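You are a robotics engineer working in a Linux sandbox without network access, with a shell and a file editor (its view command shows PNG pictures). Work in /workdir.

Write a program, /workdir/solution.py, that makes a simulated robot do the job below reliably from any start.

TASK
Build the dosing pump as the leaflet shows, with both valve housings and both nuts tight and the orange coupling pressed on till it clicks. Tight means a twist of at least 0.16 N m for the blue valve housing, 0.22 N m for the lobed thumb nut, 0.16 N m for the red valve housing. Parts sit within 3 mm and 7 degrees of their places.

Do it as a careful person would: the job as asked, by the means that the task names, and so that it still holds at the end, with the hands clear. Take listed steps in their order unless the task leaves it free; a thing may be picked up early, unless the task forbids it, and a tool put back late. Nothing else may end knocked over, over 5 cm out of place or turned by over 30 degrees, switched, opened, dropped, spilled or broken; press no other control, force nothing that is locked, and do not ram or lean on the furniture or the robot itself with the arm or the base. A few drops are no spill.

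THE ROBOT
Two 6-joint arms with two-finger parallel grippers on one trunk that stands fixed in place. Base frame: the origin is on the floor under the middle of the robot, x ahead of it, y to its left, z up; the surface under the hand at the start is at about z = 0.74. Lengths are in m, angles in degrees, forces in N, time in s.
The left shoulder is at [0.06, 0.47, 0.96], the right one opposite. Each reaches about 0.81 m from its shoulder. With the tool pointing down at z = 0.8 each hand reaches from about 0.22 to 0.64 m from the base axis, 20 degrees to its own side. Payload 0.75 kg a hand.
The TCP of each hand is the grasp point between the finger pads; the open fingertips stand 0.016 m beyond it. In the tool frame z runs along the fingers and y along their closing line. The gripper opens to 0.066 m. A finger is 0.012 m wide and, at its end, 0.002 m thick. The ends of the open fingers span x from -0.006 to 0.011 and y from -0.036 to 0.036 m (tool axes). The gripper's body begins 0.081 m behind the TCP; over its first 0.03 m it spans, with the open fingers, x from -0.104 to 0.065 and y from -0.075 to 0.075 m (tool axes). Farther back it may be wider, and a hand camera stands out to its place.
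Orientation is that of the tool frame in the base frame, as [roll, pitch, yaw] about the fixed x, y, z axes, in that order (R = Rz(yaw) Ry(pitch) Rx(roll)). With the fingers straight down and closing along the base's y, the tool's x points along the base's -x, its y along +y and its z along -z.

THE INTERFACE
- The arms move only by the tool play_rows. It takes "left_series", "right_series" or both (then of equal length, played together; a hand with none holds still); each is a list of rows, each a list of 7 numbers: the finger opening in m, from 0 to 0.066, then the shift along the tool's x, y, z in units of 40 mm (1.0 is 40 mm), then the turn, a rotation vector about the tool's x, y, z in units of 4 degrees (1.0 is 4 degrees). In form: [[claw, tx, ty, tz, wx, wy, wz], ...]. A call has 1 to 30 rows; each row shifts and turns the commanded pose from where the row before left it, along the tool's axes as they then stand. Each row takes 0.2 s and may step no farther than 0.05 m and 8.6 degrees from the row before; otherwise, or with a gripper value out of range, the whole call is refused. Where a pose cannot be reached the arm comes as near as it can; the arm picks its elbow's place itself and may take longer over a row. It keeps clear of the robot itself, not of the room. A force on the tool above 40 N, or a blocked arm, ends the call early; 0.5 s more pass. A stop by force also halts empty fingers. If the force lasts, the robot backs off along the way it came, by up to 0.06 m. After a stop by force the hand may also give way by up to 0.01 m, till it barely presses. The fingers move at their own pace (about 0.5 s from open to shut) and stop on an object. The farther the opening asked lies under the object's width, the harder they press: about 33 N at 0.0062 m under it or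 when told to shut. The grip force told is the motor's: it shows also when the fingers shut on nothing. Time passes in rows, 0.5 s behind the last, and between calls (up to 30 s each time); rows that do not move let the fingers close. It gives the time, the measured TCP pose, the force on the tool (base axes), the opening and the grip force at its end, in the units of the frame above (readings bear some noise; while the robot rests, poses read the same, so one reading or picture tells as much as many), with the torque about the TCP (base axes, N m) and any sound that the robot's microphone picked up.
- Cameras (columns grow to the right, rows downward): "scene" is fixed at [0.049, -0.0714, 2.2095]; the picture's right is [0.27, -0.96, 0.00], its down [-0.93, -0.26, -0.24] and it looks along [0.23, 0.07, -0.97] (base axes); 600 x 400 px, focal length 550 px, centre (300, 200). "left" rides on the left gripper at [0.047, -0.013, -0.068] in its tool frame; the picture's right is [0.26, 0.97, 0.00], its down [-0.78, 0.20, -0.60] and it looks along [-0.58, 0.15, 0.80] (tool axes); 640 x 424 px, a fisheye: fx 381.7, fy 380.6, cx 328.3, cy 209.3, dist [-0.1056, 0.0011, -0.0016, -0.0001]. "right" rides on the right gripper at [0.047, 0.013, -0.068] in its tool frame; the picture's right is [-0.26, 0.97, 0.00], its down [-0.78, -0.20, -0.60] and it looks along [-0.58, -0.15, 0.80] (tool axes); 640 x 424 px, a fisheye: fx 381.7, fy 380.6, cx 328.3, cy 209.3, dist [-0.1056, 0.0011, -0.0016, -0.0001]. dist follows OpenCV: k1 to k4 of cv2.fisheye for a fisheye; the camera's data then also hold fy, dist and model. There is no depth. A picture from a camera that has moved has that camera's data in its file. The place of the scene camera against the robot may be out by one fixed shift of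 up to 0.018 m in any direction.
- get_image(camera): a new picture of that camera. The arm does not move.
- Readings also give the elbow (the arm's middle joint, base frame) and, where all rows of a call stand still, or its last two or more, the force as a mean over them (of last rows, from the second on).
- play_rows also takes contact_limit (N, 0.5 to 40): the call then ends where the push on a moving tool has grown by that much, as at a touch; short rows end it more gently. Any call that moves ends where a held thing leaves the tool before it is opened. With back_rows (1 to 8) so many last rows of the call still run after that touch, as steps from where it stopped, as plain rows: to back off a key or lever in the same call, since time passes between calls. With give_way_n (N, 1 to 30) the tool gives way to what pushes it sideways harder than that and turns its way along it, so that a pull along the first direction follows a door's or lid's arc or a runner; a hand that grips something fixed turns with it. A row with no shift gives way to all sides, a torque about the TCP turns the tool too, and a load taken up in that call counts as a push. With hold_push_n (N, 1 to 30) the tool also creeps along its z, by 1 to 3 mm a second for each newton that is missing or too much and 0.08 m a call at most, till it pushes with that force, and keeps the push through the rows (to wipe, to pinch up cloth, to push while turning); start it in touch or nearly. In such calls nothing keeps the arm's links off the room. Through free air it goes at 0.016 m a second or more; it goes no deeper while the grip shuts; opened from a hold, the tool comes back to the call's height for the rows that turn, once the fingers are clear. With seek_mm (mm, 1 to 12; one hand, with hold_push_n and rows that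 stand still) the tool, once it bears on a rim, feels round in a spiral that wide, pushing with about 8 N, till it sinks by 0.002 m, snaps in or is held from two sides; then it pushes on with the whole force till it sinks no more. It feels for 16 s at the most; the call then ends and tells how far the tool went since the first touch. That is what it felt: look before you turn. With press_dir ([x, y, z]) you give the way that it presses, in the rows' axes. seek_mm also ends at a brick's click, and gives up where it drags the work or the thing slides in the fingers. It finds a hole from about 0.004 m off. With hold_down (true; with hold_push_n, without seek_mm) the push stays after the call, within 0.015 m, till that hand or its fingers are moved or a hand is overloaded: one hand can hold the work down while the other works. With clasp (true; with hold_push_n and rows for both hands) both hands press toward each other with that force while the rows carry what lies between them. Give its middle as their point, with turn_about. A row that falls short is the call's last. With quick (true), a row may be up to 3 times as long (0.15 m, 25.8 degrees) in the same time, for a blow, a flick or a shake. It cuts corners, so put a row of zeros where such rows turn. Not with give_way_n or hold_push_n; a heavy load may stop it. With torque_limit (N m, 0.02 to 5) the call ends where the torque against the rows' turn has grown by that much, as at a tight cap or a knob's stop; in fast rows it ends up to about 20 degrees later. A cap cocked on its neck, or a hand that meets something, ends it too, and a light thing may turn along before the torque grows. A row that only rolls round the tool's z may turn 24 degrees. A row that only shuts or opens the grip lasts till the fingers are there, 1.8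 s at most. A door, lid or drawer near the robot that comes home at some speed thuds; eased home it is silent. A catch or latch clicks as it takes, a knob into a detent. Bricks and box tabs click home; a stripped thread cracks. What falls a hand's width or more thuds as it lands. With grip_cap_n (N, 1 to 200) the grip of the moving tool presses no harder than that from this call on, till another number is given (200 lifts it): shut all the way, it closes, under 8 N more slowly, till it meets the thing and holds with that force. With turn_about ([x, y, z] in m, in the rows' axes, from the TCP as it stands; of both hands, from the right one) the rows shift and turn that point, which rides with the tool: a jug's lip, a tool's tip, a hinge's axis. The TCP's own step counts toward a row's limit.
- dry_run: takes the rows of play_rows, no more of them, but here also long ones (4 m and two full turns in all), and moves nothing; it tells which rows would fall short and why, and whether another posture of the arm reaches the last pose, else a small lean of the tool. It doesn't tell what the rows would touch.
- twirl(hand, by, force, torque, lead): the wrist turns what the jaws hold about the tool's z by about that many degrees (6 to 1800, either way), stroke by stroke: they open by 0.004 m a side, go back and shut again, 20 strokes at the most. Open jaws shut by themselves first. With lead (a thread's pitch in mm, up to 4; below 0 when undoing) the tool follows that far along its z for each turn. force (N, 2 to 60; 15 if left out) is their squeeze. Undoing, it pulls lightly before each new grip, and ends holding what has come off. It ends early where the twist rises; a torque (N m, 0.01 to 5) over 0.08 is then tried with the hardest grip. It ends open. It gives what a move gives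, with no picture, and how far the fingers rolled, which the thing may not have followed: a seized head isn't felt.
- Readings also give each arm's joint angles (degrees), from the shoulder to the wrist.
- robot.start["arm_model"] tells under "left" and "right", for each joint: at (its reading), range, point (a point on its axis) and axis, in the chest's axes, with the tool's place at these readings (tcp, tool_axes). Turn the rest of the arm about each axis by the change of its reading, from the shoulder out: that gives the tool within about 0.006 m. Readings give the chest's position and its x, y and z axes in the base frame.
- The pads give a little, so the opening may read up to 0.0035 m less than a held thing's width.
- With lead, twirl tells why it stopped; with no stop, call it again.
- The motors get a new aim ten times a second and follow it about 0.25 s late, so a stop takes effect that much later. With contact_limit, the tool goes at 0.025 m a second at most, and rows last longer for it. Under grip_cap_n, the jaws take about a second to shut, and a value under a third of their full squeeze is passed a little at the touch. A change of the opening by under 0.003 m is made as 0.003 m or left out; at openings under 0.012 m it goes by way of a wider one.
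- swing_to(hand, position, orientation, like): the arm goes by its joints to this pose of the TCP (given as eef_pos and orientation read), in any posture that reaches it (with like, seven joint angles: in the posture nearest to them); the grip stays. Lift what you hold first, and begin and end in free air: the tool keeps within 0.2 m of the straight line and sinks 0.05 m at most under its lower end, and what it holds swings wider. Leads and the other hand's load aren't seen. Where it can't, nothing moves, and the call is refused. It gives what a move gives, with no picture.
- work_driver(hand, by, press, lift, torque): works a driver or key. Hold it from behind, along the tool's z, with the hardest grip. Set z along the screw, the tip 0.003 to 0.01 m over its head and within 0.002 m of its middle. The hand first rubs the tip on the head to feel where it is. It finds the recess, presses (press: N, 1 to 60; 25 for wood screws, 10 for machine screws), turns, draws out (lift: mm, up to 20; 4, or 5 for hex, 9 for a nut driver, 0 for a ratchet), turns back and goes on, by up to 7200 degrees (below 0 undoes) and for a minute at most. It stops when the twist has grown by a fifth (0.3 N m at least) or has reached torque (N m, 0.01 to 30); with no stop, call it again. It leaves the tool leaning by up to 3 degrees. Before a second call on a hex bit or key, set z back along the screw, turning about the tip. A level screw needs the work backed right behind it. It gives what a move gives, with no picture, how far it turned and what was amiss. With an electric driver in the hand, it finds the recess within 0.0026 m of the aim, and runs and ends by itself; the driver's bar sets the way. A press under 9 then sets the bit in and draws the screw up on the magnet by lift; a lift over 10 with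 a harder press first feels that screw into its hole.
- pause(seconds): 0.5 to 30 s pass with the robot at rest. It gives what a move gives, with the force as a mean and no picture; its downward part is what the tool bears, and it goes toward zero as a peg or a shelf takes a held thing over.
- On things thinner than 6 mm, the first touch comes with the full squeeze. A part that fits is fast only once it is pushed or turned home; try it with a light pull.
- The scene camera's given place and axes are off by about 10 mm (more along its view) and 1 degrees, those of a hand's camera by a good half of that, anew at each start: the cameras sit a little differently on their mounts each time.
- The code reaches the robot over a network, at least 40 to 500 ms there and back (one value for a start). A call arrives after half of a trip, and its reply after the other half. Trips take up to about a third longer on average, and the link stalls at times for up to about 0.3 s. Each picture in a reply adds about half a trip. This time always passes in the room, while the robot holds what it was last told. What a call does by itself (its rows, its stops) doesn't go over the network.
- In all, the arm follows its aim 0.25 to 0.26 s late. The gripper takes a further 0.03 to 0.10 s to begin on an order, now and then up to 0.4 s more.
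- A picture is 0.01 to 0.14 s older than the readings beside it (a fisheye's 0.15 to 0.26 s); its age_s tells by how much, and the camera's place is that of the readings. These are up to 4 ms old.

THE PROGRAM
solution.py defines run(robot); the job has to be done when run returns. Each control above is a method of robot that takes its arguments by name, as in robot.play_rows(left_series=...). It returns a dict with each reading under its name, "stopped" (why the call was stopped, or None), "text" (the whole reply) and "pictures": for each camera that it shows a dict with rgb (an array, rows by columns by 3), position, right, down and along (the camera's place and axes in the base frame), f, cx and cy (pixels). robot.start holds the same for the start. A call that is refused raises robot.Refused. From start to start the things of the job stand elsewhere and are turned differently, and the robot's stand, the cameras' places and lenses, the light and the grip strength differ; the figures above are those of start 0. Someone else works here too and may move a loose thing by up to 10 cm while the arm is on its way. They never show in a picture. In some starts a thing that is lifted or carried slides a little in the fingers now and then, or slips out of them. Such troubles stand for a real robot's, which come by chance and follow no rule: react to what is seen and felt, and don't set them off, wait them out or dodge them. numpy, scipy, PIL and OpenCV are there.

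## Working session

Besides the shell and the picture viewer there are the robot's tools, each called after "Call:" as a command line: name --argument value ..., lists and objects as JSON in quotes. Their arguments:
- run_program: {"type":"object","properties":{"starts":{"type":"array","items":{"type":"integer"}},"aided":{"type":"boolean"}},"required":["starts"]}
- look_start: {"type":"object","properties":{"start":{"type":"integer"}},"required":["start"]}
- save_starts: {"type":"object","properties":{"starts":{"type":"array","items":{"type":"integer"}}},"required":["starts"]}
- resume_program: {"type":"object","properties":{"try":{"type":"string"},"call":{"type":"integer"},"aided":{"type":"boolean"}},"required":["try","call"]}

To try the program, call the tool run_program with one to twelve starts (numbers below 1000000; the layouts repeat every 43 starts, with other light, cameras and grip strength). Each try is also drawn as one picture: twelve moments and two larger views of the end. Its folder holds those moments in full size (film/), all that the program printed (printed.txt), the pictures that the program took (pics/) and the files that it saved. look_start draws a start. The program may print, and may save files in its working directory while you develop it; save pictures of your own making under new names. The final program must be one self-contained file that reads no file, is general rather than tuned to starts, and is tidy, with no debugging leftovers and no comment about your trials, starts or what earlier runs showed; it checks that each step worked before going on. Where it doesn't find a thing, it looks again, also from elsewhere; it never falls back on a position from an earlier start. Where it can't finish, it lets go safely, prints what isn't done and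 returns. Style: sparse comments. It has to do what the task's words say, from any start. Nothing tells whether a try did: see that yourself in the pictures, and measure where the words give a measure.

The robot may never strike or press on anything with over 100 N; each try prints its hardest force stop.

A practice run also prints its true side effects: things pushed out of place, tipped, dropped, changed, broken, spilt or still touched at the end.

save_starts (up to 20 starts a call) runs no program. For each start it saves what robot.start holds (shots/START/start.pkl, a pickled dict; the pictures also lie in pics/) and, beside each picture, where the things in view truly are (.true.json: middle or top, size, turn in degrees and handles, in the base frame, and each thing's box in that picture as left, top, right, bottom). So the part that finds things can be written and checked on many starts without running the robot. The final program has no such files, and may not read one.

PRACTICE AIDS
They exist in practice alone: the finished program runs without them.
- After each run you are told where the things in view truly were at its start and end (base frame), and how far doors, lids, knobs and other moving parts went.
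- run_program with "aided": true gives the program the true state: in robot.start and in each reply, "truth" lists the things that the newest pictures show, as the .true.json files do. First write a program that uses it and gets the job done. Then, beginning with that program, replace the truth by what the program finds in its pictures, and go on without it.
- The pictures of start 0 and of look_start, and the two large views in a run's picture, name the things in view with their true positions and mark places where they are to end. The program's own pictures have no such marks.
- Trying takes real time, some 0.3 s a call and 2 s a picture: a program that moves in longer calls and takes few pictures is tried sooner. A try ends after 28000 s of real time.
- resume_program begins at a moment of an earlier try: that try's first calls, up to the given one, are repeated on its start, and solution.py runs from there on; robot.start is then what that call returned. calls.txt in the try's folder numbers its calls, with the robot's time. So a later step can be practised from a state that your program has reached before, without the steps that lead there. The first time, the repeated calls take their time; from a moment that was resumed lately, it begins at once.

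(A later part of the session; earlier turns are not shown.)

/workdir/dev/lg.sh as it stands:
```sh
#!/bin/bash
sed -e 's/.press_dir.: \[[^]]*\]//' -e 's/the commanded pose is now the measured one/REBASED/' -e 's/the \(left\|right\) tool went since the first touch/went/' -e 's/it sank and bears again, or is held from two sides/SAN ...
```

Call:
run_program --starts '[20,21,22,23,24,25,26,27,28,29,30,31]'

```text
start 20: the program ran to its end; ended at 1086 s after 786 calls; force stops 0; side effects: none; picture: runs/053_start20/film.png
truly, at the start (base frame, m): valve seat middle [0.361, -0.087, 0.75], turned -84.0 degrees; valve ball middle [0.419, -0.191, 0.748], turned 22.0 degrees; ball cage middle [0.5, 0.003, 0.751], turned 64.0 degrees; brass spacer middle [0.403, -0.401, 0.745], turned -105.0 degrees; valve seat middle [0.317, 0.162, 0.75], turned 41.0 degrees; valve ball middle [0.571, 0.003, 0.748], turned 157.0 degrees; ball cage middle [0.562, -0.2, 0.751], turned -138.0 degrees; brass spacer middle [0.354, -0.419, 0.745], turned -156.0 degrees; barrel seal middle [0.486, 0.191, 0.744], turned 96.0 degrees; pump barrel middle [0.691, 0.153, 0.777], turned -165.0 degrees; pump piston middle [0.609, -0.258, 0.805], turned -10.0 degrees; rod gland middle [0.616, -0.433, 0.757], turned -137.0 degrees; pump yoke middle [0.331, -0.218, 0.745], turned -82.0 degrees; stroke sleeve middle [0.472, -0.402, 0.751], turned -68.0 degrees; blue valve housing middle [0.565, 0.286, 0.765], turned -101.0 degrees; lobed thumb nut middle [0.569, -0.51, 0.752], turned 2.0 degrees
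truly, at the end (base frame, m): brass spacer middle [0.403, -0.401, 0.745], turned -105.0 degrees; brass spacer middle [0.354, -0.419, 0.745], turned -156.0 degrees; barrel seal middle [0.475, -0.202, 0.778], turned 85.0 degrees; pump barrel middle [0.354, 0.021, 0.777], turned -171.0 degrees; pump piston middle [0.609, -0.258, 0.805], turned -10.0 degrees; rod gland middle [0.616, -0.433, 0.757], turned -137.0 degrees; pump yoke middle [0.331, -0.218, 0.745], turned -82.0 degrees; stroke sleeve middle [0.472, -0.402, 0.751], turned -68.0 degrees; blue valve housing middle [0.475, -0.1, 0.794], turned 104.0 degrees; lobed thumb nut middle [0.569, -0.51, 0.752], turned 2.0 degrees; red valve housing middle [0.477, -0.304, 0.803], turned -33.0 degrees; lobed thumb nut middle [0.523, -0.408, 0.752], turned -3.0 degrees; rod coupling middle [0.542, -0.283, 0.752], turned 133.0 degrees
Stopped: no way to bring the barrel to its place. Not done: barrel, piston, gland, yoke, spacer, nut, sleeve, coupling

start 21: the program ran to its end; ended at 2071 s after 1194 calls; force stops 0; side effects: none; picture: runs/053_start21/film.png
truly, at the start (base frame, m): valve seat middle [0.377, 0.368, 0.75], turned -128.0 degrees; valve ball middle [0.45, -0.007, 0.748], turned -179.0 degrees; ball cage middle [0.341, 0.445, 0.751], turned -77.0 degrees; brass spacer middle [0.223, -0.29, 0.745], turned 78.0 degrees; valve seat middle [0.449, 0.309, 0.75], turned -25.0 degrees; valve ball middle [0.315, 0.057, 0.748], turned -43.0 degrees; ball cage middle [0.272, 0.346, 0.751], turned 130.0 degrees; brass spacer middle [0.453, 0.027, 0.745], turned -2.0 degrees; barrel seal middle [0.243, 0.137, 0.744], turned -16.0 degrees; pump barrel middle [0.419, 0.234, 0.777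], turned -3.0 degrees; pump piston middle [0.234, 0.049, 0.805], turned 82.0 degrees; rod gland middle [0.356, -0.386, 0.757], turned -156.0 degrees; pump yoke middle [0.42, -0.271, 0.745], turned -18.0 degrees; stroke sleeve middle [0.52, 0.006, 0.751], turned 50.0 degrees; blue valve housing middle [0.267, 0.423, 0.765], turned 43.0 degrees; lobed thumb nut middle [0.301, -0.282, 0.752], turned -113.0 degrees
truly, at the end (base frame, m): brass spacer middle [0.38, 0.001, 0.873], turned -116.0 degrees; barrel seal middle [0.38, 0.049, 0.772], turned 124.0 degrees; pump barrel middle [0.38, 0.049, 0.813], turned -51.0 degrees; pump piston middle [0.38, 0.049, 0.847], turned 103.0 degrees; rod gland middle [0.38, 0.049, 0.859], turned -1.0 degrees; pump yoke middle [0.38, 0.049, 0.863], turned 90.0 degrees; stroke sleeve middle [0.38, 0.049, 0.887], turned 33.0 degrees; blue valve housing middle [0.38, 0.151, 0.794], turned 112.0 degrees; lobed thumb nut middle [0.379, 0.001, 0.89], turned 120.0 degrees; red valve housing middle [0.379, -0.053, 0.803], turned 30.0 degrees; lobed thumb nut middle [0.38, 0.097, 0.891], turned -130.0 degrees; rod coupling middle [0.38, 0.049, 0.914], turned -157.0 degrees; ball rest middle [0.345, 0.275, 0.744], turned -90.0 degrees
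The pump is built.

start 22: the program ran to its end; ended at 2396 s after 1454 calls; force stops 4, the hardest at 48 N; side effects: none; picture: runs/053_start22/film.png
truly, at the start (base frame, m): valve seat middle [0.345, -0.111, 0.75], turned 35.0 degrees; valve ball middle [0.274, 0.098, 0.748], turned 38.0 degrees; ball cage middle [0.622, 0.21, 0.751], turned -91.0 degrees; brass spacer middle [0.295, -0.155, 0.745], turned -168.0 degrees; valve seat middle [0.417, 0.311, 0.75], turned 66.0 degrees; valve ball middle [0.373, 0.029, 0.748], turned -14.0 degrees; ball cage middle [0.305, 0.202, 0.751], turned 172.0 degrees; brass spacer middle [0.276, -0.065, 0.745], turned 64.0 degrees; barrel seal middle [0.523, 0.159, 0.744], turned 12.0 degrees; pump barrel middle [0.509, 0.401, 0.777], turned -123.0 degrees; pump piston middle [0.467, -0.425, 0.805], turned 128.0 degrees; rod gland middle [0.583, -0.255, 0.757], turned -98.0 degrees; pump yoke middle [0.32, -0.256, 0.745], turned 21.0 degrees; stroke sleeve middle [0.517, -0.169, 0.751], turned -90.0 degrees; blue valve housing middle [0.391, 0.393, 0.765], turned 47.0 degrees; lobed thumb nut middle [0.328, -0.4, 0.752], turned -5.0 degrees
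truly, at the end (base frame, m): brass spacer middle [0.425, -0.1, 0.874], turned -162.0 degrees; brass spacer middle [0.428, -0.004, 0.873], turned 30.0 degrees; barrel seal middle [0.427, -0.052, 0.772], turned 101.0 degrees; pump barrel middle [0.427, -0.052, 0.813], turned 149.0 degrees; pump piston middle [0.427, -0.052, 0.847], turned 162.0 degrees; rod gland middle [0.427, -0.052, 0.859], turned -69.0 degrees; pump yoke middle [0.427, -0.052, 0.863], turned 88.0 degrees; stroke sleeve middle [0.427, -0.051, 0.887], turned -156.0 degrees; blue valve housing middle [0.429, 0.05, 0.794], turned 13.0 degrees; lobed thumb nut middle [0.426, -0.1, 0.891], turned -153.0 degrees; red valve housing middle [0.424, -0.154, 0.803], turned -176.0 degrees; lobed thumb nut middle [0.428, -0.004, 0.89], turned 85.0 degrees; rod coupling middle [0.427, -0.052, 0.915], turned 29.0 degrees
The pump is built.

start 23: the program ran to its end; ended at 1143 s after 763 calls; force stops 0; side effects: none; picture: runs/053_start23/film.png
truly, at the start (base frame, m): valve seat middle [0.433, 0.303, 0.75], turned -89.0 degrees; valve ball middle [0.413, 0.2, 0.748], turned -173.0 degrees; ball cage middle [0.284, 0.006, 0.751], turned 129.0 degrees; brass spacer middle [0.225, -0.183, 0.745], turned -66.0 degrees; valve seat middle [0.286, -0.049, 0.75], turned 149.0 degrees; valve ball middle [0.448, 0.019, 0.748], turned -6.0 degrees; ball cage middle [0.25, 0.234, 0.751], turned 134.0 degrees; brass spacer middle [0.423, -0.25, 0.745], turned -118.0 degrees; barrel seal middle [0.274, 0.09, 0.744], turned -174.0 degrees; pump barrel middle [0.552, 0.429, 0.777], turned 22.0 degrees; pump piston middle [0.337, -0.373, 0.805], turned -114.0 degrees; rod gland middle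 [0.413, -0.328, 0.757], turned 90.0 degrees; pump yoke middle [0.239, -0.331, 0.745], turned -85.0 degrees; stroke sleeve middle [0.387, -0.169, 0.751], turned -165.0 degrees; blue valve housing middle [0.353, 0.459, 0.765], turned -46.0 degrees; lobed thumb nut middle [0.521, -0.321, 0.752], turned 106.0 degrees
truly, at the end (base frame, m): brass spacer middle [0.225, -0.183, 0.745], turned -66.0 degrees; brass spacer middle [0.423, -0.25, 0.745], turned -118.0 degrees; barrel seal middle [0.38, 0.0, 0.772], turned 106.0 degrees; pump barrel middle [0.38, 0.0, 0.813], turned -40.0 degrees; pump piston middle [0.38, 0.0, 0.847], turned -65.0 degrees; rod gland middle [0.38, 0.0, 0.859], turned 70.0 degrees; pump yoke middle [0.239, -0.331, 0.745], turned -85.0 degrees; stroke sleeve middle [0.387, -0.169, 0.751], turned -165.0 degrees; blue valve housing middle [0.38, 0.102, 0.794], turned -73.0 degrees; lobed thumb nut middle [0.521, -0.321, 0.752], turned 106.0 degrees; red valve housing middle [0.379, -0.102, 0.803], turned -12.0 degrees; lobed thumb nut middle [0.304, -0.135, 0.752], turned 93.0 degrees; rod coupling middle [0.453, -0.159, 0.752], turned 42.0 degrees; ball rest middle [0.345, 0.225, 0.744], turned -90.0 degrees
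Stopped: no free way for the hand. Not done: yoke, spacer, nut, sleeve, coupling

start 24: the program ran to its end; ended at 2202 s after 1460 calls; force stops 0; side effects: none; picture: runs/053_start24/film.png
truly, at the start (base frame, m): valve seat middle [0.54, 0.403, 0.75], turned -62.0 degrees; valve ball middle [0.29, 0.14, 0.748], turned 116.0 degrees; ball cage middle [0.459, -0.268, 0.751], turned -124.0 degrees; brass spacer middle [0.289, -0.098, 0.745], turned -22.0 degrees; valve seat middle [0.353, 0.289, 0.75], turned 174.0 degrees; valve ball middle [0.352, 0.123, 0.748], turned 38.0 degrees; ball cage middle [0.494, 0.432, 0.751], turned 97.0 degrees; brass spacer middle [0.313, 0.03, 0.745], turned -133.0 degrees; barrel seal middle [0.66, 0.263, 0.744], turned -91.0 degrees; pump barrel middle [0.584, 0.328, 0.777], turned 141.0 degrees; pump piston middle [0.48, -0.332, 0.805], turned 84.0 degrees; rod gland middle [0.588, -0.056, 0.757], turned -144.0 degrees; pump yoke middle [0.374, -0.346, 0.745], turned -82.0 degrees; stroke sleeve middle [0.54, 0.005, 0.751], turned -52.0 degrees; blue valve housing middle [0.596, 0.13, 0.765], turned -26.0 degrees; lobed thumb nut middle [0.464, -0.494, 0.752], turned 59.0 degrees
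truly, at the end (base frame, m): brass spacer middle [0.466, -0.108, 0.874], turned -5.0 degrees; barrel seal middle [0.466, -0.061, 0.772], turned -140.0 degrees; pump barrel middle [0.466, -0.061, 0.813], turned 80.0 degrees; pump piston middle [0.467, -0.06, 0.847], turned 108.0 degrees; rod gland middle [0.467, -0.06, 0.859], turned -112.0 degrees; pump yoke middle [0.466, -0.061, 0.863], turned -90.0 degrees; stroke sleeve middle [0.467, -0.06, 0.887], turned -20.0 degrees; blue valve housing middle [0.466, 0.041, 0.794], turned -21.0 degrees; lobed thumb nut middle [0.466, -0.109, 0.891], turned -51.0 degrees; red valve housing middle [0.467, -0.163, 0.803], turned 159.0 degrees; lobed thumb nut middle [0.466, -0.013, 0.89], turned -46.0 degrees; rod coupling middle [0.466, -0.061, 0.915], turned -130.0 degrees
The pump is built.

start 25: the program ran to its end; ended at 2193 s after 1454 calls; force stops 2, the hardest at 44 N; side effects: none; picture: runs/053_start25/film.png
truly, at the start (base frame, m): valve seat middle [0.505, 0.052, 0.75], turned -43.0 degrees; valve ball middle [0.608, 0.117, 0.748], turned 152.0 degrees; ball cage middle [0.388, 0.366, 0.751], turned 157.0 degrees; brass spacer middle [0.406, -0.458, 0.745], turned -116.0 degrees; valve seat middle [0.602, 0.354, 0.75], turned -98.0 degrees; valve ball middle [0.355, 0.009, 0.748], turned -61.0 degrees; ball cage middle [0.236, -0.059, 0.751], turned 41.0 degrees; brass spacer middle [0.34, -0.408, 0.745], turned -47.0 degrees; barrel seal middle [0.535, 0.337, 0.744], turned 179.0 degrees; pump barrel middle [0.515, 0.264, 0.777], turned 82.0 degrees; pump piston middle [0.343, -0.051, 0.805], turned 141.0 degrees; rod gland middle [0.323, -0.327, 0.757], turned 94.0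 degrees; pump yoke middle [0.508, -0.472, 0.745], turned -133.0 degrees; stroke sleeve middle [0.539, -0.1, 0.751], turned -77.0 degrees; blue valve housing middle [0.274, 0.01, 0.765], turned 42.0 degrees; lobed thumb nut middle [0.473, -0.247, 0.752], turned -100.0 degrees
truly, at the end (base frame, m): brass spacer middle [0.424, -0.099, 0.874], turned -69.0 degrees; barrel seal middle [0.425, -0.052, 0.772], turned -126.0 degrees; pump barrel middle [0.425, -0.052, 0.813], turned 32.0 degrees; pump piston middle [0.425, -0.051, 0.847], turned 120.0 degrees; pump yoke middle [0.425, -0.052, 0.863], turned -91.0 degrees; stroke sleeve middle [0.425, -0.051, 0.887], turned -112.0 degrees; blue valve housing middle [0.428, 0.05, 0.794], turned 98.0 degrees; lobed thumb nut middle [0.427, -0.004, 0.89], turned 130.0 degrees; red valve housing middle [0.423, -0.154, 0.803], turned 30.0 degrees; lobed thumb nut middle [0.425, -0.1, 0.891], turned -37.0 degrees; rod coupling middle [0.425, -0.052, 0.915], turned 123.0 degrees
The pump is built.

start 26: the program ran to its end; ended at 2355 s after 1702 calls; force stops 0; side effects: none; picture: runs/053_start26/film.png
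truly, at the start (base frame, m): valve seat middle [0.43, -0.06, 0.75], turned 147.0 degrees; valve ball middle [0.669, 0.086, 0.748], turned -116.0 degrees; ball cage middle [0.472, 0.374, 0.751], turned -6.0 degrees; brass spacer middle [0.481, -0.354, 0.745], turned -36.0 degrees; valve seat middle [0.406, -0.009, 0.75], turned -129.0 degrees; valve ball middle [0.677, 0.208, 0.748], turned -75.0 degrees; ball cage middle [0.416, 0.242, 0.751], turned 6.0 degrees; brass spacer middle [0.349, -0.125, 0.745], turned -49.0 degrees; barrel seal middle [0.584, 0.274, 0.744], turned 71.0 degrees; pump barrel middle [0.676, 0.305, 0.777], turned -120.0 degrees; pump piston middle [0.644, 0.002, 0.805], turned 103.0 degrees; rod gland middle [0.443, -0.146, 0.757], turned 20.0 degrees; pump yoke middle [0.342, -0.306, 0.745], turned -87.0 degrees; stroke sleeve middle [0.71, -0.27, 0.751], turned -24.0 degrees; blue valve housing middle [0.398, 0.302, 0.765], turned 102.0 degrees; lobed thumb nut middle [0.741, -0.367, 0.752], turned -160.0 degrees
truly, at the end (base frame, m): brass spacer middle [0.527, -0.098, 0.874], turned -13.0 degrees; brass spacer middle [0.529, -0.002, 0.873], turned -46.0 degrees; barrel seal middle [0.529, -0.051, 0.772], turned 125.0 degrees; pump barrel middle [0.529, -0.05, 0.813], turned 117.0 degrees; pump piston middle [0.529, -0.05, 0.847], turned -40.0 degrees; rod gland middle [0.529, -0.05, 0.859], turned 113.0 degrees; pump yoke middle [0.528, -0.05, 0.863], turned 89.0 degrees; stroke sleeve middle [0.528, -0.05, 0.887], turned -37.0 degrees; blue valve housing middle [0.53, 0.052, 0.794], turned -11.0 degrees; lobed thumb nut middle [0.528, -0.098, 0.891], turned 60.0 degrees; red valve housing middle [0.527, -0.152, 0.803], turned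 119.0 degrees; lobed thumb nut middle [0.529, -0.002, 0.89], turned -125.0 degrees; rod coupling middle [0.528, -0.05, 0.915], turned 153.0 degrees
The pump is built.

start 27: the program ran to its end; ended at 556 s after 353 calls; force stops 0; side effects: none; picture: runs/053_start27/film.png
truly, at the start (base frame, m): valve seat middle [0.292, -0.026, 0.75], turned 29.0 degrees; valve ball middle [0.537, -0.185, 0.748], turned -179.0 degrees; ball cage middle [0.495, -0.074, 0.751], turned 93.0 degrees; brass spacer middle [0.545, -0.623, 0.745], turned 65.0 degrees; valve seat middle [0.363, 0.107, 0.75], turned -59.0 degrees; valve ball middle [0.509, 0.014, 0.748], turned 150.0 degrees; ball cage middle [0.447, 0.061, 0.751], turned -66.0 degrees; brass spacer middle [0.265, -0.246, 0.745], turned 101.0 degrees; barrel seal middle [0.529, -0.19, 0.744], turned 104.0 degrees; pump barrel middle [0.294, 0.156, 0.777], turned 175.0 degrees; pump piston middle [0.326, -0.222, 0.805], turned -46.0 degrees; rod gland middle [0.545, -0.528, 0.757], turned -26.0 degrees; pump yoke middle [0.314, -0.348, 0.745], turned 70.0 degrees; stroke sleeve middle [0.444, -0.572, 0.751], turned 92.0 degrees; blue valve housing middle [0.623, 0.014, 0.765], turned 71.0 degrees; lobed thumb nut middle [0.501, -0.45, 0.752], turned -147.0 degrees
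truly, at the end (base frame, m): valve seat middle [0.43, -0.352, 0.783], turned 16.0 degrees; valve ball middle [0.537, -0.185, 0.748], turned -179.0 degrees; ball cage middle [0.495, -0.074, 0.751], turned 93.0 degrees; brass spacer middle [0.545, -0.623, 0.745], turned 65.0 degrees; valve seat middle [0.43, -0.148, 0.783], turned -178.0 degrees; valve ball middle [0.43, -0.148, 0.796], turned 70.0 degrees; ball cage middle [0.447, 0.061, 0.751], turned -66.0 degrees; brass spacer middle [0.265, -0.246, 0.745], turned 101.0 degrees; barrel seal middle [0.529, -0.19, 0.744], turned 104.0 degrees; pump barrel middle [0.294, 0.156, 0.777], turned 175.0 degrees; pump piston middle [0.326, -0.222, 0.805], turned -46.0 degrees; rod gland middle [0.545, -0.528, 0.757], turned -26.0 degrees; pump yoke middle [0.314, -0.348, 0.745], turned 70.0 degrees; stroke sleeve middle [0.444, -0.572, 0.751], turned 92.0 degrees; blue valve housing middle [0.623, 0.014, 0.765], turned 71.0 degrees; lobed thumb nut middle [0.501, -0.45, 0.752], turned -147.0 degrees
Stopped: no ball is to be seen. Not done: ball, cage, blue housing, red housing, seal, barrel, piston, gland, yoke, spacer, nut, sleeve, coupling

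start 28: the program ran to its end; ended at 2320 s after 1502 calls; force stops 0; side effects: none; picture: runs/053_start28/film.png
truly, at the start (base frame, m): valve seat middle [0.523, 0.199, 0.75], turned -43.0 degrees; valve ball middle [0.339, 0.308, 0.748], turned 61.0 degrees; ball cage middle [0.567, 0.108, 0.751], turned 167.0 degrees; brass spacer middle [0.505, 0.079, 0.745], turned 61.0 degrees; valve seat middle [0.263, -0.004, 0.75], turned 131.0 degrees; valve ball middle [0.487, 0.022, 0.748], turned 3.0 degrees; ball cage middle [0.351, 0.123, 0.751], turned 106.0 degrees; brass spacer middle [0.311, 0.049, 0.745], turned -83.0 degrees; barrel seal middle [0.352, 0.184, 0.744], turned -3.0 degrees; pump barrel middle [0.494, 0.263, 0.777], turned -97.0 degrees; pump piston middle [0.359, -0.437, 0.805], turned 137.0 degrees; rod gland middle [0.494, -0.179, 0.757], turned 46.0 degrees; pump yoke middle [0.321, -0.285, 0.745], turned 109.0 degrees; stroke sleeve middle [0.334, -0.063, 0.751], turned 178.0 degrees; blue valve housing middle [0.487, 0.369, 0.765], turned -72.0 degrees; lobed thumb nut middle [0.546, 0.001, 0.752], turned -87.0 degrees
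truly, at the end (base frame, m): brass spacer middle [0.417, 0.009, 0.874], turned -89.0 degrees; barrel seal middle [0.42, 0.057, 0.772], turned -60.0 degrees; pump barrel middle [0.419, 0.057, 0.813], turned -27.0 degrees; rod gland middle [0.42, 0.057, 0.859], turned -161.0 degrees; pump yoke middle [0.419, 0.057, 0.863], turned -92.0 degrees; stroke sleeve middle [0.419, 0.057, 0.887], turned 127.0 degrees; blue valve housing middle [0.423, 0.159, 0.794], turned -96.0 degrees; lobed thumb nut middle [0.421, 0.105, 0.89], turned 128.0 degrees; red valve housing middle [0.416, -0.045, 0.803], turned 63.0 degrees; lobed thumb nut middle [0.418, 0.009, 0.891], turned 143.0 degrees; rod coupling middle [0.42, 0.057, 0.914], turned 112.0 degrees; ball rest middle [0.395, 0.275, 0.744], turned -90.0 degrees
The pump is built.

start 29: the program ran to its end; ended at 2290 s after 1290 calls; force stops 0; side effects: none; picture: runs/053_start29/film.png
truly, at the start (base frame, m): valve seat middle [0.495, 0.235, 0.75], turned 102.0 degrees; valve ball middle [0.323, 0.015, 0.748], turned 169.0 degrees; ball cage middle [0.503, 0.033, 0.751], turned 156.0 degrees; brass spacer middle [0.437, -0.649, 0.745], turned -36.0 degrees; valve seat middle [0.526, -0.074, 0.75], turned 12.0 degrees; valve ball middle [0.245, -0.099, 0.748], turned -112.0 degrees; ball cage middle [0.245, 0.066, 0.751], turned 28.0 degrees; brass spacer middle [0.528, -0.53, 0.745], turned -136.0 degrees; barrel seal middle [0.295, -0.08, 0.744], turned 92.0 degrees; pump barrel middle [0.321, 0.103, 0.777], turned -95.0 degrees; pump piston middle [0.553, -0.243, 0.805], turned -6.0 degrees; rod gland middle [0.469, -0.388, 0.757], turned -3.0 degrees; pump yoke middle [0.302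, -0.287, 0.745], turned -168.0 degrees; stroke sleeve middle [0.363, -0.543, 0.751], turned -20.0 degrees; blue valve housing middle [0.389, 0.319, 0.765], turned -172.0 degrees; lobed thumb nut middle [0.418, -0.456, 0.752], turned -75.0 degrees
truly, at the end (base frame, m): valve ball middle [0.426, -0.252, 0.796], turned 160.0 degrees; valve seat middle [0.426, -0.252, 0.783], turned 57.0 degrees; ball cage middle [0.426, -0.252, 0.801], turned 54.0 degrees; brass spacer middle [0.428, -0.197, 0.874], turned -76.0 degrees; barrel seal middle [0.429, -0.15, 0.772], turned -27.0 degrees; pump barrel middle [0.429, -0.15, 0.813], turned -87.0 degrees; pump piston middle [0.429, -0.15, 0.847], turned 1.0 degrees; rod gland middle [0.429, -0.15, 0.859], turned 58.0 degrees; pump yoke middle [0.429, -0.149, 0.863], turned -92.0 degrees; stroke sleeve middle [0.429, -0.15, 0.887], turned 85.0 degrees; blue valve housing middle [0.43, -0.048, 0.794], turned -63.0 degrees; lobed thumb nut middle [0.429, -0.102, 0.89], turned -160.0 degrees; red valve housing middle [0.426, -0.252, 0.803], turned 118.0 degrees; lobed thumb nut middle [0.427, -0.198, 0.891], turned -89.0 degrees; rod coupling middle [0.429, -0.15, 0.914], turned -120.0 degrees
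The pump is built.

start 30: the program ran to its end; ended at 2270 s after 1638 calls; force stops 2, the hardest at 45 N; side effects: none; picture: runs/053_start30/film.png
truly, at the start (base frame, m): valve seat middle [0.594, 0.114, 0.75], turned -21.0 degrees; valve ball middle [0.585, 0.263, 0.748], turned 169.0 degrees; ball cage middle [0.353, 0.032, 0.751], turned -3.0 degrees; brass spacer middle [0.453, -0.228, 0.745], turned -162.0 degrees; valve seat middle [0.354, 0.263, 0.75], turned -164.0 degrees; valve ball middle [0.391, -0.122, 0.748], turned -143.0 degrees; ball cage middle [0.375, 0.48, 0.751], turned 102.0 degrees; brass spacer middle [0.504, -0.25, 0.745], turned 46.0 degrees; barrel seal middle [0.532, 0.3, 0.744], turned -9.0 degrees; pump barrel middle [0.303, 0.368, 0.777], turned -119.0 degrees; pump piston middle [0.551, -0.163, 0.805], turned 37.0 degrees; rod gland middle [0.613, -0.012, 0.757], turned -137.0 degrees; pump yoke middle [0.612, -0.273, 0.745], turned 21.0 degrees; stroke sleeve middle [0.376, -0.013, 0.751], turned 112.0 degrees; blue valve housing middle [0.33, 0.189, 0.765], turned -8.0 degrees; lobed thumb nut middle [0.398, -0.185, 0.752], turned 21.0 degrees
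truly, at the end (base frame, m): brass spacer middle [0.479, -0.048, 0.874], turned -147.0 degrees; brass spacer middle [0.479, 0.048, 0.873], turned -17.0 degrees; barrel seal middle [0.479, 0.0, 0.772], turned -95.0 degrees; pump barrel middle [0.48, 0.0, 0.813], turned -38.0 degrees; pump piston middle [0.48, 0.0, 0.847], turned 47.0 degrees; rod gland middle [0.48, 0.0, 0.859], turned -102.0 degrees; pump yoke middle [0.479, 0.0, 0.863], turned 90.0 degrees; stroke sleeve middle [0.48, 0.0, 0.887], turned 108.0 degrees; blue valve housing middle [0.48, 0.102, 0.794], turned -64.0 degrees; lobed thumb nut middle [0.479, -0.048, 0.891], turned -134.0 degrees; red valve housing middle [0.479, -0.102, 0.803], turned 105.0 degrees; lobed thumb nut middle [0.48, 0.048, 0.89], turned 98.0 degrees; rod coupling middle [0.48, 0.0, 0.915], turned -172.0 degrees; ball rest middle [0.445, 0.225, 0.744], turned -90.0 degrees
The pump is built.

start 31: the program ran to its end; ended at 1161 s after 728 calls; force stops 0; side effects: none; picture: runs/053_start31/film.png
truly, at the start (base frame, m): valve seat middle [0.638, -0.109, 0.75], turned -97.0 degrees; valve ball middle [0.3, -0.365, 0.748], turned 179.0 degrees; ball cage middle [0.594, -0.002, 0.751], turned 9.0 degrees; brass spacer middle [0.498, -0.405, 0.745], turned -57.0 degrees; valve seat middle [0.206, -0.041, 0.75], turned -105.0 degrees; valve ball middle [0.34, 0.089, 0.748], turned -164.0 degrees; ball cage middle [0.309, 0.024, 0.751], turned 168.0 degrees; brass spacer middle [0.49, -0.488, 0.745], turned 155.0 degrees; barrel seal middle [0.397, 0.131, 0.744], turned -52.0 degrees; pump barrel middle [0.242, -0.165, 0.777], turned -68.0 degrees; pump piston middle [0.335, -0.698, 0.805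], turned -135.0 degrees; rod gland middle [0.457, -0.657, 0.757], turned -3.0 degrees; pump yoke middle [0.236, -0.331, 0.745], turned -93.0 degrees; stroke sleeve middle [0.27, -0.435, 0.751], turned 22.0 degrees; blue valve housing middle [0.254, 0.137, 0.765], turned 135.0 degrees; lobed thumb nut middle [0.343, -0.52, 0.752], turned 156.0 degrees
truly, at the end (base frame, m): valve seat middle [0.377, -0.199, 0.783], turned 152.0 degrees; valve ball middle [0.377, -0.199, 0.796], turned 154.0 degrees; ball cage middle [0.377, -0.199, 0.801], turned -28.0 degrees; brass spacer middle [0.498, -0.405, 0.745], turned -57.0 degrees; valve seat middle [0.377, -0.403, 0.783], turned 179.0 degrees; ball cage middle [0.376, -0.403, 0.801], turned 111.0 degrees; brass spacer middle [0.49, -0.488, 0.745], turned 155.0 degrees; barrel seal middle [0.377, -0.301, 0.772], turned 13.0 degrees; pump barrel middle [0.377, -0.301, 0.813], turned -19.0 degrees; pump piston middle [0.377, -0.301, 0.847], turned -72.0 degrees; rod gland middle [0.377, -0.301, 0.859], turned 44.0 degrees; pump yoke middle [0.236, -0.331, 0.745], turned -93.0 degrees; stroke sleeve middle [0.27, -0.435, 0.751], turned 22.0 degrees; blue valve housing middle [0.376, -0.199, 0.794], turned 1.0 degrees; lobed thumb nut middle [0.343, -0.52, 0.752], turned 156.0 degrees; red valve housing middle [0.377, -0.403, 0.803], turned -48.0 degrees
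Stopped: no way to bring the yoke to its place. Not done: yoke, spacer, nut, sleeve, coupling
```

```bash
cd /workdir; grep TROUBLE runs/053_*/log.txt | cut -c10-120; for s in 20 23 31; do echo == $s; grep -E 'MOVE|RELAY|DRAG|TROUBLE|survey' runs/053_start$s/log.txt | cut -c1-120 | tail -22; done; echo == 27; dev/lg.sh 053_start27 160 | grep -E 'MOVE|RELAY|DRAG|TROUBLE|survey|found|ways' | head -20
```

```text
start20/log.txt: 763 TROUBLE the barrel is no longer there
start20/log.txt: 782 TROUBLE no way to bring the barrel to its place
start20/log.txt: 782 TROUBLE no way to bring the barrel to its place
start20/log.txt: 782 TROUBLE no way to bring the barrel to its place
start20/log.txt: 782 TROUBLE no way to bring the barrel to its place
start22/log.txt: 201 TROUBLE the cage is no longer there
start22/log.txt:1428 TROUBLE the coupling does not click
start23/log.txt:  47 TROUBLE the seat is no longer there
start23/log.txt: 285 TROUBLE the blue housing has slid in the fingers
start23/log.txt: 661 TROUBLE the piston has slid in the fingers
start23/log.txt: 743 TROUBLE the fingers did not get round the yoke
start23/log.txt: 747 TROUBLE the fingers did not get round the yoke
start23/log.txt: 751 TROUBLE the arm was stopped on its way
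start23/log.txt: 755 TROUBLE no free way for the hand
start23/log.txt: 759 TROUBLE no free way for the hand
start24/log.txt: 679 TROUBLE the seal is not in the fingers
start24/log.txt: 724 TROUBLE the barrel is no longer there
start26/log.txt: 807 TROUBLE the base is not where it was
start27/log.txt: 349 TROUBLE no ball is to be seen
start28/log.txt: 723 TROUBLE the arm was stopped on its way
start28/log.txt: 872 TROUBLE the arm was stopped on its way
start28/log.txt: 982 TROUBLE the nut is no longer there
start30/log.txt: 639 TROUBLE the barrel has slid in the fingers
start31/log.txt: 724 TROUBLE no way to bring the yoke to its place
start31/log.txt: 724 TROUBLE no way to bring the yoke to its place
start31/log.txt: 724 TROUBLE no way to bring the yoke to its place
start31/log.txt: 724 TROUBLE no way to bring the yoke to its place
start31/log.txt: 724 TROUBLE no way to bring the yoke to its place
== 20
  44 survey 20 [('piston', np.float64(0.4))]
  44 CHECKPOINT survey t 77.4 clock 21:51:52 cpu 18
  44 MOVE seat right cost 4.4 at [368. -84. 750.] to [ 489. -299.  773.]
  68 MOVE seat right cost 5.5 at [322. 165. 750.] to [487. -94. 773.]
  94 MOVE ball right cost 4.8 at [ 429. -190.  748.] to [ 489. -300.  792.]
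 124 RELAY ball left cost 12.2 at [577.   7. 748.] to [390. -36. 740.] lean 0
 149 MOVE ball right cost 4.3 at [390. -36. 748.] to [487. -93. 792.]
 180 MOVE cage right cost 7.0 at [ 570. -196.  752.] to [ 489. -300.  789.]
 210 MOVE cage right cost 8.9 at [506.   7. 752.] to [487. -94. 789.]
 238 MOVE blue left cost 12.6 at [568. 291. 765.] to [488. -95. 775.]
 514 RELAY red right cost 24.4 at [574. -96. 761.] to [ 292. -346.  761.] lean 90
 537 MOVE red right cost 15.8 at [ 316. -370.  761.] to [ 488. -301.  775.]
 675 RELAY seal left cost 17.9 at [491. 196. 744.] to [382. -28. 740.] lean 0
 701 MOVE seal right cost 11.7 at [381. -27. 744.] to [ 483. -199.  782.]
 730 RELAY barrel left cost 10.9 at [696. 159. 777.] to [326. -68. 740.] lean 0
 757 MOVE barrel right cost 3.4 at [327. -69. 777.] to [ 484. -199.  777.]
 763 TROUBLE the barrel is no longer there
 782 TROUBLE no way to bring the barrel to its place
 782 TROUBLE no way to bring the barrel to its place
 782 TROUBLE no way to bring the barrel to its place
 782 TROUBLE no way to bring the barrel to its place
== 23
 235 MOVE cage right cost 5.5 at [295.   9. 752.] to [ 391. -101.  789.]
 265 MOVE blue left cost 7.3 at [363. 463. 765.] to [391. 106. 776.]
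 285 TROUBLE the blue housing has slid in the fingers
 299 MOVE blue left cost 6.4 at [452. 204. 765.] to [390. 103. 775.]
 405 RELAY red left cost 24.3 at [592. 352. 761.] to [212. -86. 761.] lean 90
 430 MOVE red right cost 16.3 at [236. -61. 761.] to [ 391. -101.  775.]
 575 MOVE seal left cost 11.9 at [285.  93. 744.] to [390.   3. 782.]
 606 MOVE barrel left cost 3.3 at [562. 433. 777.] to [390.   3. 776.]
 642 MOVE piston right cost 3.5 at [ 349. -372.  806.] to [391.   2. 783.]
 661 TROUBLE the piston has slid in the fingers
 674 MOVE piston left cost 3.4 at [277. -45. 806.] to [390.   3. 782.]
 707 MOVE gland right cost 6.0 at [ 425. -326.  757.] to [390.   2. 843.]
 738 MOVE yoke right cost 16.2 at [ 250. -329.  745.] to [391.   3. 859.]
 743 TROUBLE the fingers did not get round the yoke
 743 MOVE yoke right cost 13.7 at [ 251. -329.  745.] to [391.   3. 859.]
 747 TROUBLE the fingers did not get round the yoke
 747 RELAY yoke right cost 18.6 at [ 251. -329.  745.] to [270.  68. 740.] lean 0
 751 TROUBLE the arm was stopped on its way
 751 RELAY yoke right cost 18.6 at [ 251. -329.  745.] to [270.  68. 740.] lean 0
 755 TROUBLE no free way for the hand
 755 RELAY yoke right cost 18.6 at [ 251. -329.  745.] to [270.  68. 740.] lean 0
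 759 TROUBLE no free way for the hand
== 31
  44 survey 20 []
  44 CHECKPOINT survey t 86.6 clock 21:52:27 cpu 18
  44 MOVE seat right cost 5.7 at [ 637. -101.  750.] to [ 378. -193.  773.]
  71 MOVE seat right cost 7.1 at [202. -38. 750.] to [ 380. -399.  774.]
  98 MOVE ball right cost 4.1 at [337.  96. 748.] to [ 380. -398.  791.]
 130 MOVE ball right cost 5.4 at [ 297. -362.  748.] to [ 378. -192.  792.]
 163 MOVE cage right cost 5.8 at [305.  28. 752.] to [ 381. -400.  789.]
 194 MOVE cage left cost 12.5 at [591.   6. 752.] to [ 379. -193.  790.]
 228 MOVE blue right cost 10.2 at [248. 141. 765.] to [ 381. -195.  777.]
 466 MOVE red right cost 16.2 at [ 474. -106.  761.] to [ 381. -398.  775.]
 606 MOVE seal right cost 10.7 at [392. 137. 744.] to [ 376. -296.  782.]
 636 MOVE barrel right cost 3.8 at [ 239. -162.  777.] to [ 375. -297.  777.]
 664 MOVE piston right cost 3.1 at [ 339. -695.  805.] to [ 375. -296.  782.]
 694 MOVE gland right cost 5.4 at [ 460. -652.  757.] to [ 376. -296.  843.]
 724 TROUBLE no way to bring the yoke to its place
 724 TROUBLE no way to bring the yoke to its place
 724 TROUBLE no way to bring the yoke to its place
 724 TROUBLE no way to bring the yoke to its place
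 724 TROUBLE no way to bring the yoke to its place
== 27
  44 survey 19 []
  86 survey 19 []
 128 survey 19 []
 128 CHECKPOINT survey t 258.6 clock 21:55:17 cpu 64
 128 MOVE seat right cost 4.8 at [290. -24. 750.] to [ 430. -351.  773.]
 157 MOVE seat right cost 4.9 at [360. 109. 750.] to [ 429. -145.  773.]
 181 MOVE ball right cost 4.9 at [511.  15. 748.] to [ 429. -147.  792.]
 349 TROUBLE no ball is to be seen
```

```bash
cd /workdir; cat src/f_room.py; cat dev/rp.py; cat src/b_shapes.py
```

```text
# ---------------------------------------------------------------- room for the hand

CELL, CORNER, CELLS = 2.0, np.array([60.0, -780.0]), (430, 780)
PLATFORM = np.array([174.0, 0, 865.0])
MARGINS = (1, 3, 5, 8, 12, 18)


def block(xs, ys, zs, step=6.0):
    grid = np.meshgrid(*[np.linspace(a, b, int((b - a) / step) + 2) for a, b in (xs, ys, zs)])
    P = np.stack(grid, -1).reshape(-1, 3)
    return P[((P == P.min(0)) | (P == P.max(0))).any(1)]


PAD_CORNERS = np.array([[-6, 0, 16], [11, 0, 16]])
HAND_POINTS = np.vstack([block((-37, 30), (-75, 75), (-111, -81)), block((-104, -37), (-20, 20), (-111, -86)),
                         block((30, 65), (-25, 25), (-105, -70)), block((-42, 42), (-45, 45), (-220, -111), 9)])
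FINGER_POINTS = np.vstack([(piece[:4] + (piece[4:8] - piece[:4]) * t).T @ [(1 - a) * (1 - b), (1 - a) * b, a * (1 - b), a * b]
                           for piece in (FINGER[0], FINGER[1][[0, 1, 2, 3, 8, 9, 10, 11]], FINGER[1][8:])
                           for t in np.linspace(0, 1, 13)
                           for a in np.linspace(0, 1, 7) for b in np.linspace(0, 1, 3)] + [PAD_CORNERS])


def hand_points(opening):
    return np.vstack([HAND_POINTS, on_finger(FINGER_POINTS, 1, opening), on_finger(FINGER_POINTS, -1, opening)])


def cell(P):
    i = ((P[..., :2] - CORNER) / CELL + 0.5).astype(int)
    return np.clip(i[..., 0], 0, CELLS[0] - 1), np.clip(i[..., 1], 0, CELLS[1] - 1)


def disc(radius):
    return cv2.getStructuringElement(cv2.MORPH_ELLIPSE, (2 * int(round(radius / CELL)) + 1,) * 2)


def stamp(heights, body):
    for prism in body.shape.prisms:
        P = apply(body.pose, prism.corners)
        mask = np.zeros(CELLS, np.uint8)
        cv2.fillConvexPoly(mask, cv2.convexHull(np.int32((P[:, :2] - CORNER)[:, ::-1] / CELL * 8)), 1, shift=3)
        heights[mask > 0] = np.maximum(heights[mask > 0], P[:, 2].max())


def bare_mat(views):
    P = np.dstack([*(np.mgrid[:CELLS[0], :CELLS[1]] * CELL + CORNER[:, None, None]), np.full(CELLS, TABLE)])
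    seen, bare = np.zeros(CELLS), np.zeros(CELLS)
    for view in views:
        uv = view.project(P)
        clear = view.within(uv) & ~view.pick(view.hidden, uv)
        seen += clear
        bare += clear & view.pick(view.colour['mat'], uv)
    return (bare > 0) & (bare >= 0.2 * seen)


def clutter(mat, bodies):
    """Heights for what covers the mat besides the parts: low for small things, a steep wall for large ones."""
    parts = np.zeros(CELLS, np.float32)
    for body in bodies:
        stamp(parts, body)
    on_bench = np.maximum.accumulate(cv2.morphologyEx(np.uint8(mat), cv2.MORPH_OPEN, disc(8)), 0) > 0
    covered = np.uint8(on_bench & ~mat & (cv2.dilate(parts, disc(8)) == 0))
    wall = cv2.distanceTransform(cv2.morphologyEx(covered, cv2.MORPH_OPEN, disc(30)), cv2.DIST_L2, 5) * CELL
    ground = np.float32(TABLE + np.minimum(4 * wall, 260) + 6 * cv2.morphologyEx(covered, cv2.MORPH_OPEN, disc(4)))
    ground[~on_bench] = TABLE - 1
    ground[:cell(PLATFORM)[0]] = PLATFORM[2]
    return ground


class Room:
    """A height map of all that stands on the bench, widened by each of the margins."""

    def __init__(self, ground, bodies):
        heights = ground.copy()
        for body in bodies:
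            stamp(heights, body)
        self.maps = [cv2.dilate(heights, disc(margin)) for margin in MARGINS]

    def clearance(self, T, points):
        """The widest margin that the hand keeps; close to the fingertips less is asked for underneath."""
        P = apply(T, points)
        at, leeway = cell(P), 0.25 * (16 - points[:, 2])
        kept = 0
        for margin, heights in zip(MARGINS, self.maps):
            if (P[:, 2] - heights[at] < np.minimum(margin, leeway)).any():
                break
            kept = margin
        return kept

    def meets(self, bodies):
        """Whether any of these things would stand on, or close by, something in the room."""
        heights = np.zeros(CELLS, np.float32)
        for body in bodies:
            stamp(heights, body)
        return (self.maps[2][heights > 0] > TABLE).any()

    def passable(self, arm, path, points):
        for a, b in zip(path, path[1:]):
            for q in np.linspace(a, b, int(abs(b - a).max() / (1.5 * DEG)) + 2):
                P = apply(arm.true_at(q), points)
                if (P[:, 2] < self.maps[-2][cell(P)] + 14).any():
                    return False
        return True

    def rising(self, arm, T, points):
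        """Joint readings above T, step by step; at the end of its reach the hand leans as it rises."""
        out, axis = [], rot_z(heading(T[:3, 3] - arm.shoulder))[:, 1]
        for _ in range(12):
            for angle in (0, -4, 4, -8, 8, -12):
                above = frame(T[:3, 3] + 20 * UP, rot(angle * DEG * axis) @ T[:3, :3])
                q = arm.solve(above)
                if q is not None and (angle == 0 or self.clearance(above, points) > 3):
                    break
            else:
                break
            T = above
            out.append(q)
        return out

    def route(self, arm, goal, points):
        """Joint readings that lead up, across and down onto the goal."""
        end = arm.solve(goal)
        if end is None:
            raise Trouble('a place is out of reach')
        up, down = ([q] + self.rising(arm, T, points) for q, T in ((arm.joints, arm.pose), (end, goal)))
        home, choices = arm.home(), []
        for i in range(len(up)):
            for j in range(len(down)):
                if self.passable(arm, [up[i]] * 2, points) and self.passable(arm, [down[j]] * 2, points):
                    choices.append((i, j))
        for pull in (0, 0.25, 0.5, 1):
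            for i, j in sorted(choices, key=lambda c: sum(c) + 0.1 * abs(c[0] - c[1]))[::2]:
                drawn = [q + pull * (home - q) * [0, 1, 1, 0, 0, 0] for q in (up[i], down[j])] if pull else []
                path = up[1:i + 1][::-2][::-1] + drawn + down[j:0:-2] + [end]
                if self.passable(arm, [up[i], *drawn, down[j]], points):
                    if arm.allows(path):
                        return path
                    break
        raise Trouble('no free way for the hand')


# replays pictures of a run
from fake import *
import json,glob,os,sol
class Run:
    def __init__(s,name):
        s.dir=f'/workdir/runs/{name}'
        pics=sorted([p for p in glob.glob(s.dir+'/pics/*.png') if not p.split('/')[-1].startswith('000')],key=lambda p:int(p.split('/')[-1].split('_')[0]))
        tr=[json.loads(l) for l in open(s.dir+'/truth.jsonl')]
        s.pic={t[0]:p for p,t in zip(pics,tr)}; s.truth={t[0]:t[2] for t in tr}
        s.cks=sorted((pickle.load(open(p,'rb')) for p in glob.glob(s.dir+'/ck_*.pkl')),key=lambda d:d['n'])
        s.log=[l.rstrip('\n') for l in open(s.dir+'/log.txt')]
    def job(s,n,cls=Job):
        d=([c for c in s.cks if c['n']<=n] or s.cks[:1])[-1]; job=cls.__new__(cls); job.__dict__.update(pickle.loads(pickle.dumps(d['job']))); job.missed=[]; job.strays=[]; job.taken=[]
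        job.loose=[Body(*b[:2]) for b in d['loose']]; job.fitted=[Body(*b[:2]) for b in d['fitted']]; job.base=Body(*d['base'][:2]); job.arms=[]
        for st in d['arms']:
            a=Arm.__new__(Arm); a.__dict__.update(st); a.held=None; job.arms.append(a)
        return job
    def view(s,job,n,opening=66):
        p=s.pic[n]; pic=json.load(open(p[:-4]+'.json')); pic['rgb']=cv2.imread(p)[...,::-1].copy(); arm=job.arms['right' in p.split('/')[-1]]
        arm.read=camera_frame(pic)@inv(arm.mount); arm.joints=arm.motor_joints(arm.read); arm.opening=opening
        return View(arm,pic)
# ---------------------------------------------------------------- shapes

def ring(r, y=0.0, lobes=0.0, n=40):
    a = np.arange(n) * 2 * np.pi / n
    r = r + lobes * np.cos(5 * a)
    return np.c_[r * np.cos(a), y + r * np.sin(a)]


def oblong(x, y):
    return np.array([[x, y], [-x, y], [-x, -y], [x, -y]], float)


def at_height(poly, z):
    return np.c_[poly, np.full(len(poly), float(z))]


class Prism:
    def __init__(self, poly, z0, z1, bevel=0.3):
        self.poly, self.z0, self.z1, self.bevel = poly, z0, z1, bevel
        along = unit(np.roll(poly, -1, 0) - poly)
        self.normal = np.c_[along[:, 1], -along[:, 0]]
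        self.offset = (self.normal * poly).sum(1)
        self.outward = unit(self.normal + np.roll(self.normal, 1, 0))
        self.corners = np.vstack([at_height(poly, z0), at_height(poly, z1)])

    def edges(self, eye):
        front = self.normal @ eye[:2] > self.offset
        out = []
        for z, bevel, whole in ((self.z0 + 0.3, 0.3, eye[2] < self.z0), (self.z1 - self.bevel, self.bevel, eye[2] > self.z1)):
            p = at_height(self.poly - bevel * self.outward, z)
            out.append(np.stack([p, np.roll(p, -1, 0)], 1)[front | whole])
        if self.z1 - self.z0 < 4.5:
            return out[1:]
        limb = self.poly[front != np.roll(front, 1)]
        return out + [np.stack([at_height(limb, self.z0 + 1), at_height(limb, self.z1 - 1)], 1)]

    def hides(self, eye, P, margin):
        normal = np.vstack([at_height(self.normal, 0), UP, -UP])
        room = np.r_[self.offset, self.z1, -self.z0] + margin - P @ normal.T
        rate = (eye - P) @ normal.T
        t = room / np.where(abs(rate) < 1e-9, 1e-9, rate)
        return np.where(rate < 0, t, 0).max(1).clip(0) < np.where(rate >= 0, t, 1).min(1).clip(None, 1)


class Shape:
    """Upright prisms, with the rims of holes and other marks as closed lines."""

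    def __init__(self, prisms, marks=(), ball=0.0):
        self.prisms, self.marks, self.ball = prisms, list(marks), ball
        self.corners = np.vstack([p.corners for p in prisms])
        self.height = self.corners[:, 2].max()
        self.radius = length(self.corners[:, :2]).max()
        self.area = cv2.contourArea(cv2.convexHull(np.float32(self.corners @ rot_y(0.5)[:2].T)))

    def edges(self, eye):
        if self.ball:
            d = eye - self.ball * UP
            rim = at_height(ring(self.ball), 0) @ (rot_z(heading(d)) @ rot_y(np.arccos(unit(d)[2]))).T
            rim += self.ball * UP
            return np.stack([rim, np.roll(rim, -1, 0)], 1)
        out = [e for p in self.prisms for e in p.edges(eye)]
        return np.vstack(out + [np.stack([m, np.roll(m, -1, 0)], 1) for m in self.marks])

    def hides(self, eye, P, margin):
        return np.any([p.hides(eye, P, margin) for p in self.prisms], 0)

    def outline(self, eye, step):
        """Points and directions along the edges that show from the eye."""
        P, along = sample(self.edges(eye), step)
        if self.ball:
            return P, along
        seen = ~self.hides(eye, P + 1.5 * unit(eye - P), -0.3)
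        return P[seen], along[seen]


def sample(edges, step):
    d = edges[:, 1] - edges[:, 0]
    size = length(d)
    end = np.cumsum(size)
    s = np.arange(step / 2, end[-1], step)
    i = np.searchsorted(end, s)
    return edges[i, 1] - d[i] * ((end[i] - s) / size[i])[:, None], unit(d[i])


def turned(*steps, bores=(0, 0)):
    """A round shape from its steps (radius, bottom, top, bevel), and the bores in its top and its foot."""
    prisms = [Prism(ring(r), *rest) for r, *rest in steps]
    return Shape(prisms, [at_height(ring(r), z) for r, z in zip(bores, (prisms[-1].z1, 0)) if r])


def label(y):
    return np.array([[-30.1, y + s * 18.3, z] for s, z in ((1, 5.3), (1, 24), (-1, 24), (-1, 5.3))])


PORT_Y, ROD_Y, DECK, PORT_TOP, BOSS_TOP, ROD_TOP = 102.4, 48.1, 27.0, 40.3, 42.0, 149.3

SHAPES = {
    'base': Shape([Prism(oblong(30, 128.3), 3.5, DECK), Prism(ring(16.7), DECK, BOSS_TOP, 1)]
                  + [Prism(ring(15.8, s * PORT_Y), DECK, PORT_TOP, 1) for s in (1, -1)]
                  + [Prism(ring(3.8, s * ROD_Y, n=16), DECK, ROD_TOP, 1) for s in (1, -1)],
                  [at_height(ring(5.5), BOSS_TOP), label(104.8), label(-104.8)]),
    'boss': turned((16.7, 0, BOSS_TOP - DECK)),
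    'seat': turned((12.2, 0, 16.2), (8.6, 15.8, 20.4), bores=(0, 4.8)),
    'bore': turned((5, 2.2, 3)),
    'ball': Shape([Prism(ring(5), 0, 16), Prism(ring(7.7), 4, 12)], ball=7.9),
    'cage': turned((12.1, 0, 23.3), bores=(4.2, 9.1)),
    'blue': turned((20.9, 0, 44.7), (17.6, 47, 50.4), bores=(0, 17.3)),
    'red': turned((20.9, 0, 44.7), (17.6, 47, 50.4), (5, 50.4, 68), bores=(0, 17.3)),
    'seal': turned((22.5, 0, 7.5, 0.4), bores=(17.2, 0)),
    'barrel': turned((21.5, 0, 74.5), bores=(17.7, 17.7)),
    'piston': turned((16.7, 0, 19), (5.8, 19, 119.5), (4.2, 119.5, 131)),
    'gland': turned((16.5, 0, 7.7), (21.8, 7.7, 15.7), (11.8, 15.7, 34.2), bores=(6.2, 6.2)),
    'yoke': Shape([Prism(oblong(21.2, 64.2), 0, 10)],
                  [at_height(ring(r, y), 10) for r, y in ((12.4, 0), (4.5, ROD_Y), (4.5, -ROD_Y))]),
    'spacer': turned((10.1, 0, 11.3), bores=(4.6, 4.6)),
    'nut': Shape([Prism(ring(8.6), 0, 12.5), Prism(ring(15.3, lobes=1.4), 12.5, 24, 0.5)], [at_height(ring(4.5), 0)]),
    'sleeve': turned((11, 0, 22.2), bores=(6.4, 6.4)),
    'coupling': turned((11, 0, 12), (6.9, 12, 18.2), (11, 18.2, 26.3, 1), bores=(0, 4.7)),
}

# A finger in tool axes, with y counted outward from its tip, as two convex pieces.
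FINGER = [np.array([[x, y, z] for z, xs, ys in piece for x in xs for y in ys], float) for piece in (
    ((16, (-1, 10), (0, 1.5)), (-42, (-26, 21), (3, 21))),
    ((-42, (-26, 21), (3, 21)), (-50, (-31, 27), (3.5, 23)), (-62, (-33, 27), (4, 25)), (-80, (-26, 20), (5, 25))))]


def on_finger(P, side, opening):
    return (P + [0, opening / 2, 0]) * [1, side, 1]


class Body:
    def __init__(self, kind, pose, shape=None):
        self.kind, self.pose, self.shape = kind, pose, shape or SHAPES[kind]
        self.turned, self.tight, self.tried = 0.0, False, []

    @property
    def middle(self):
        return apply(self.pose, self.shape.height / 2 * UP)


def joined(base, parts):
    """One shape for the base and the parts that stand on it."""
    prisms, marks = list(base.shape.prisms), list(base.shape.marks)
    for part in parts:
        p = apply(inv(base.pose), part.pose[:3, 3])
        prisms += [Prism(q.poly + p[:2], q.z0 + p[2], q.z1 + p[2], q.bevel) for q in part.shape.prisms]
        marks += [mark + p for mark in part.shape.marks]
    return Shape(prisms, marks)
```

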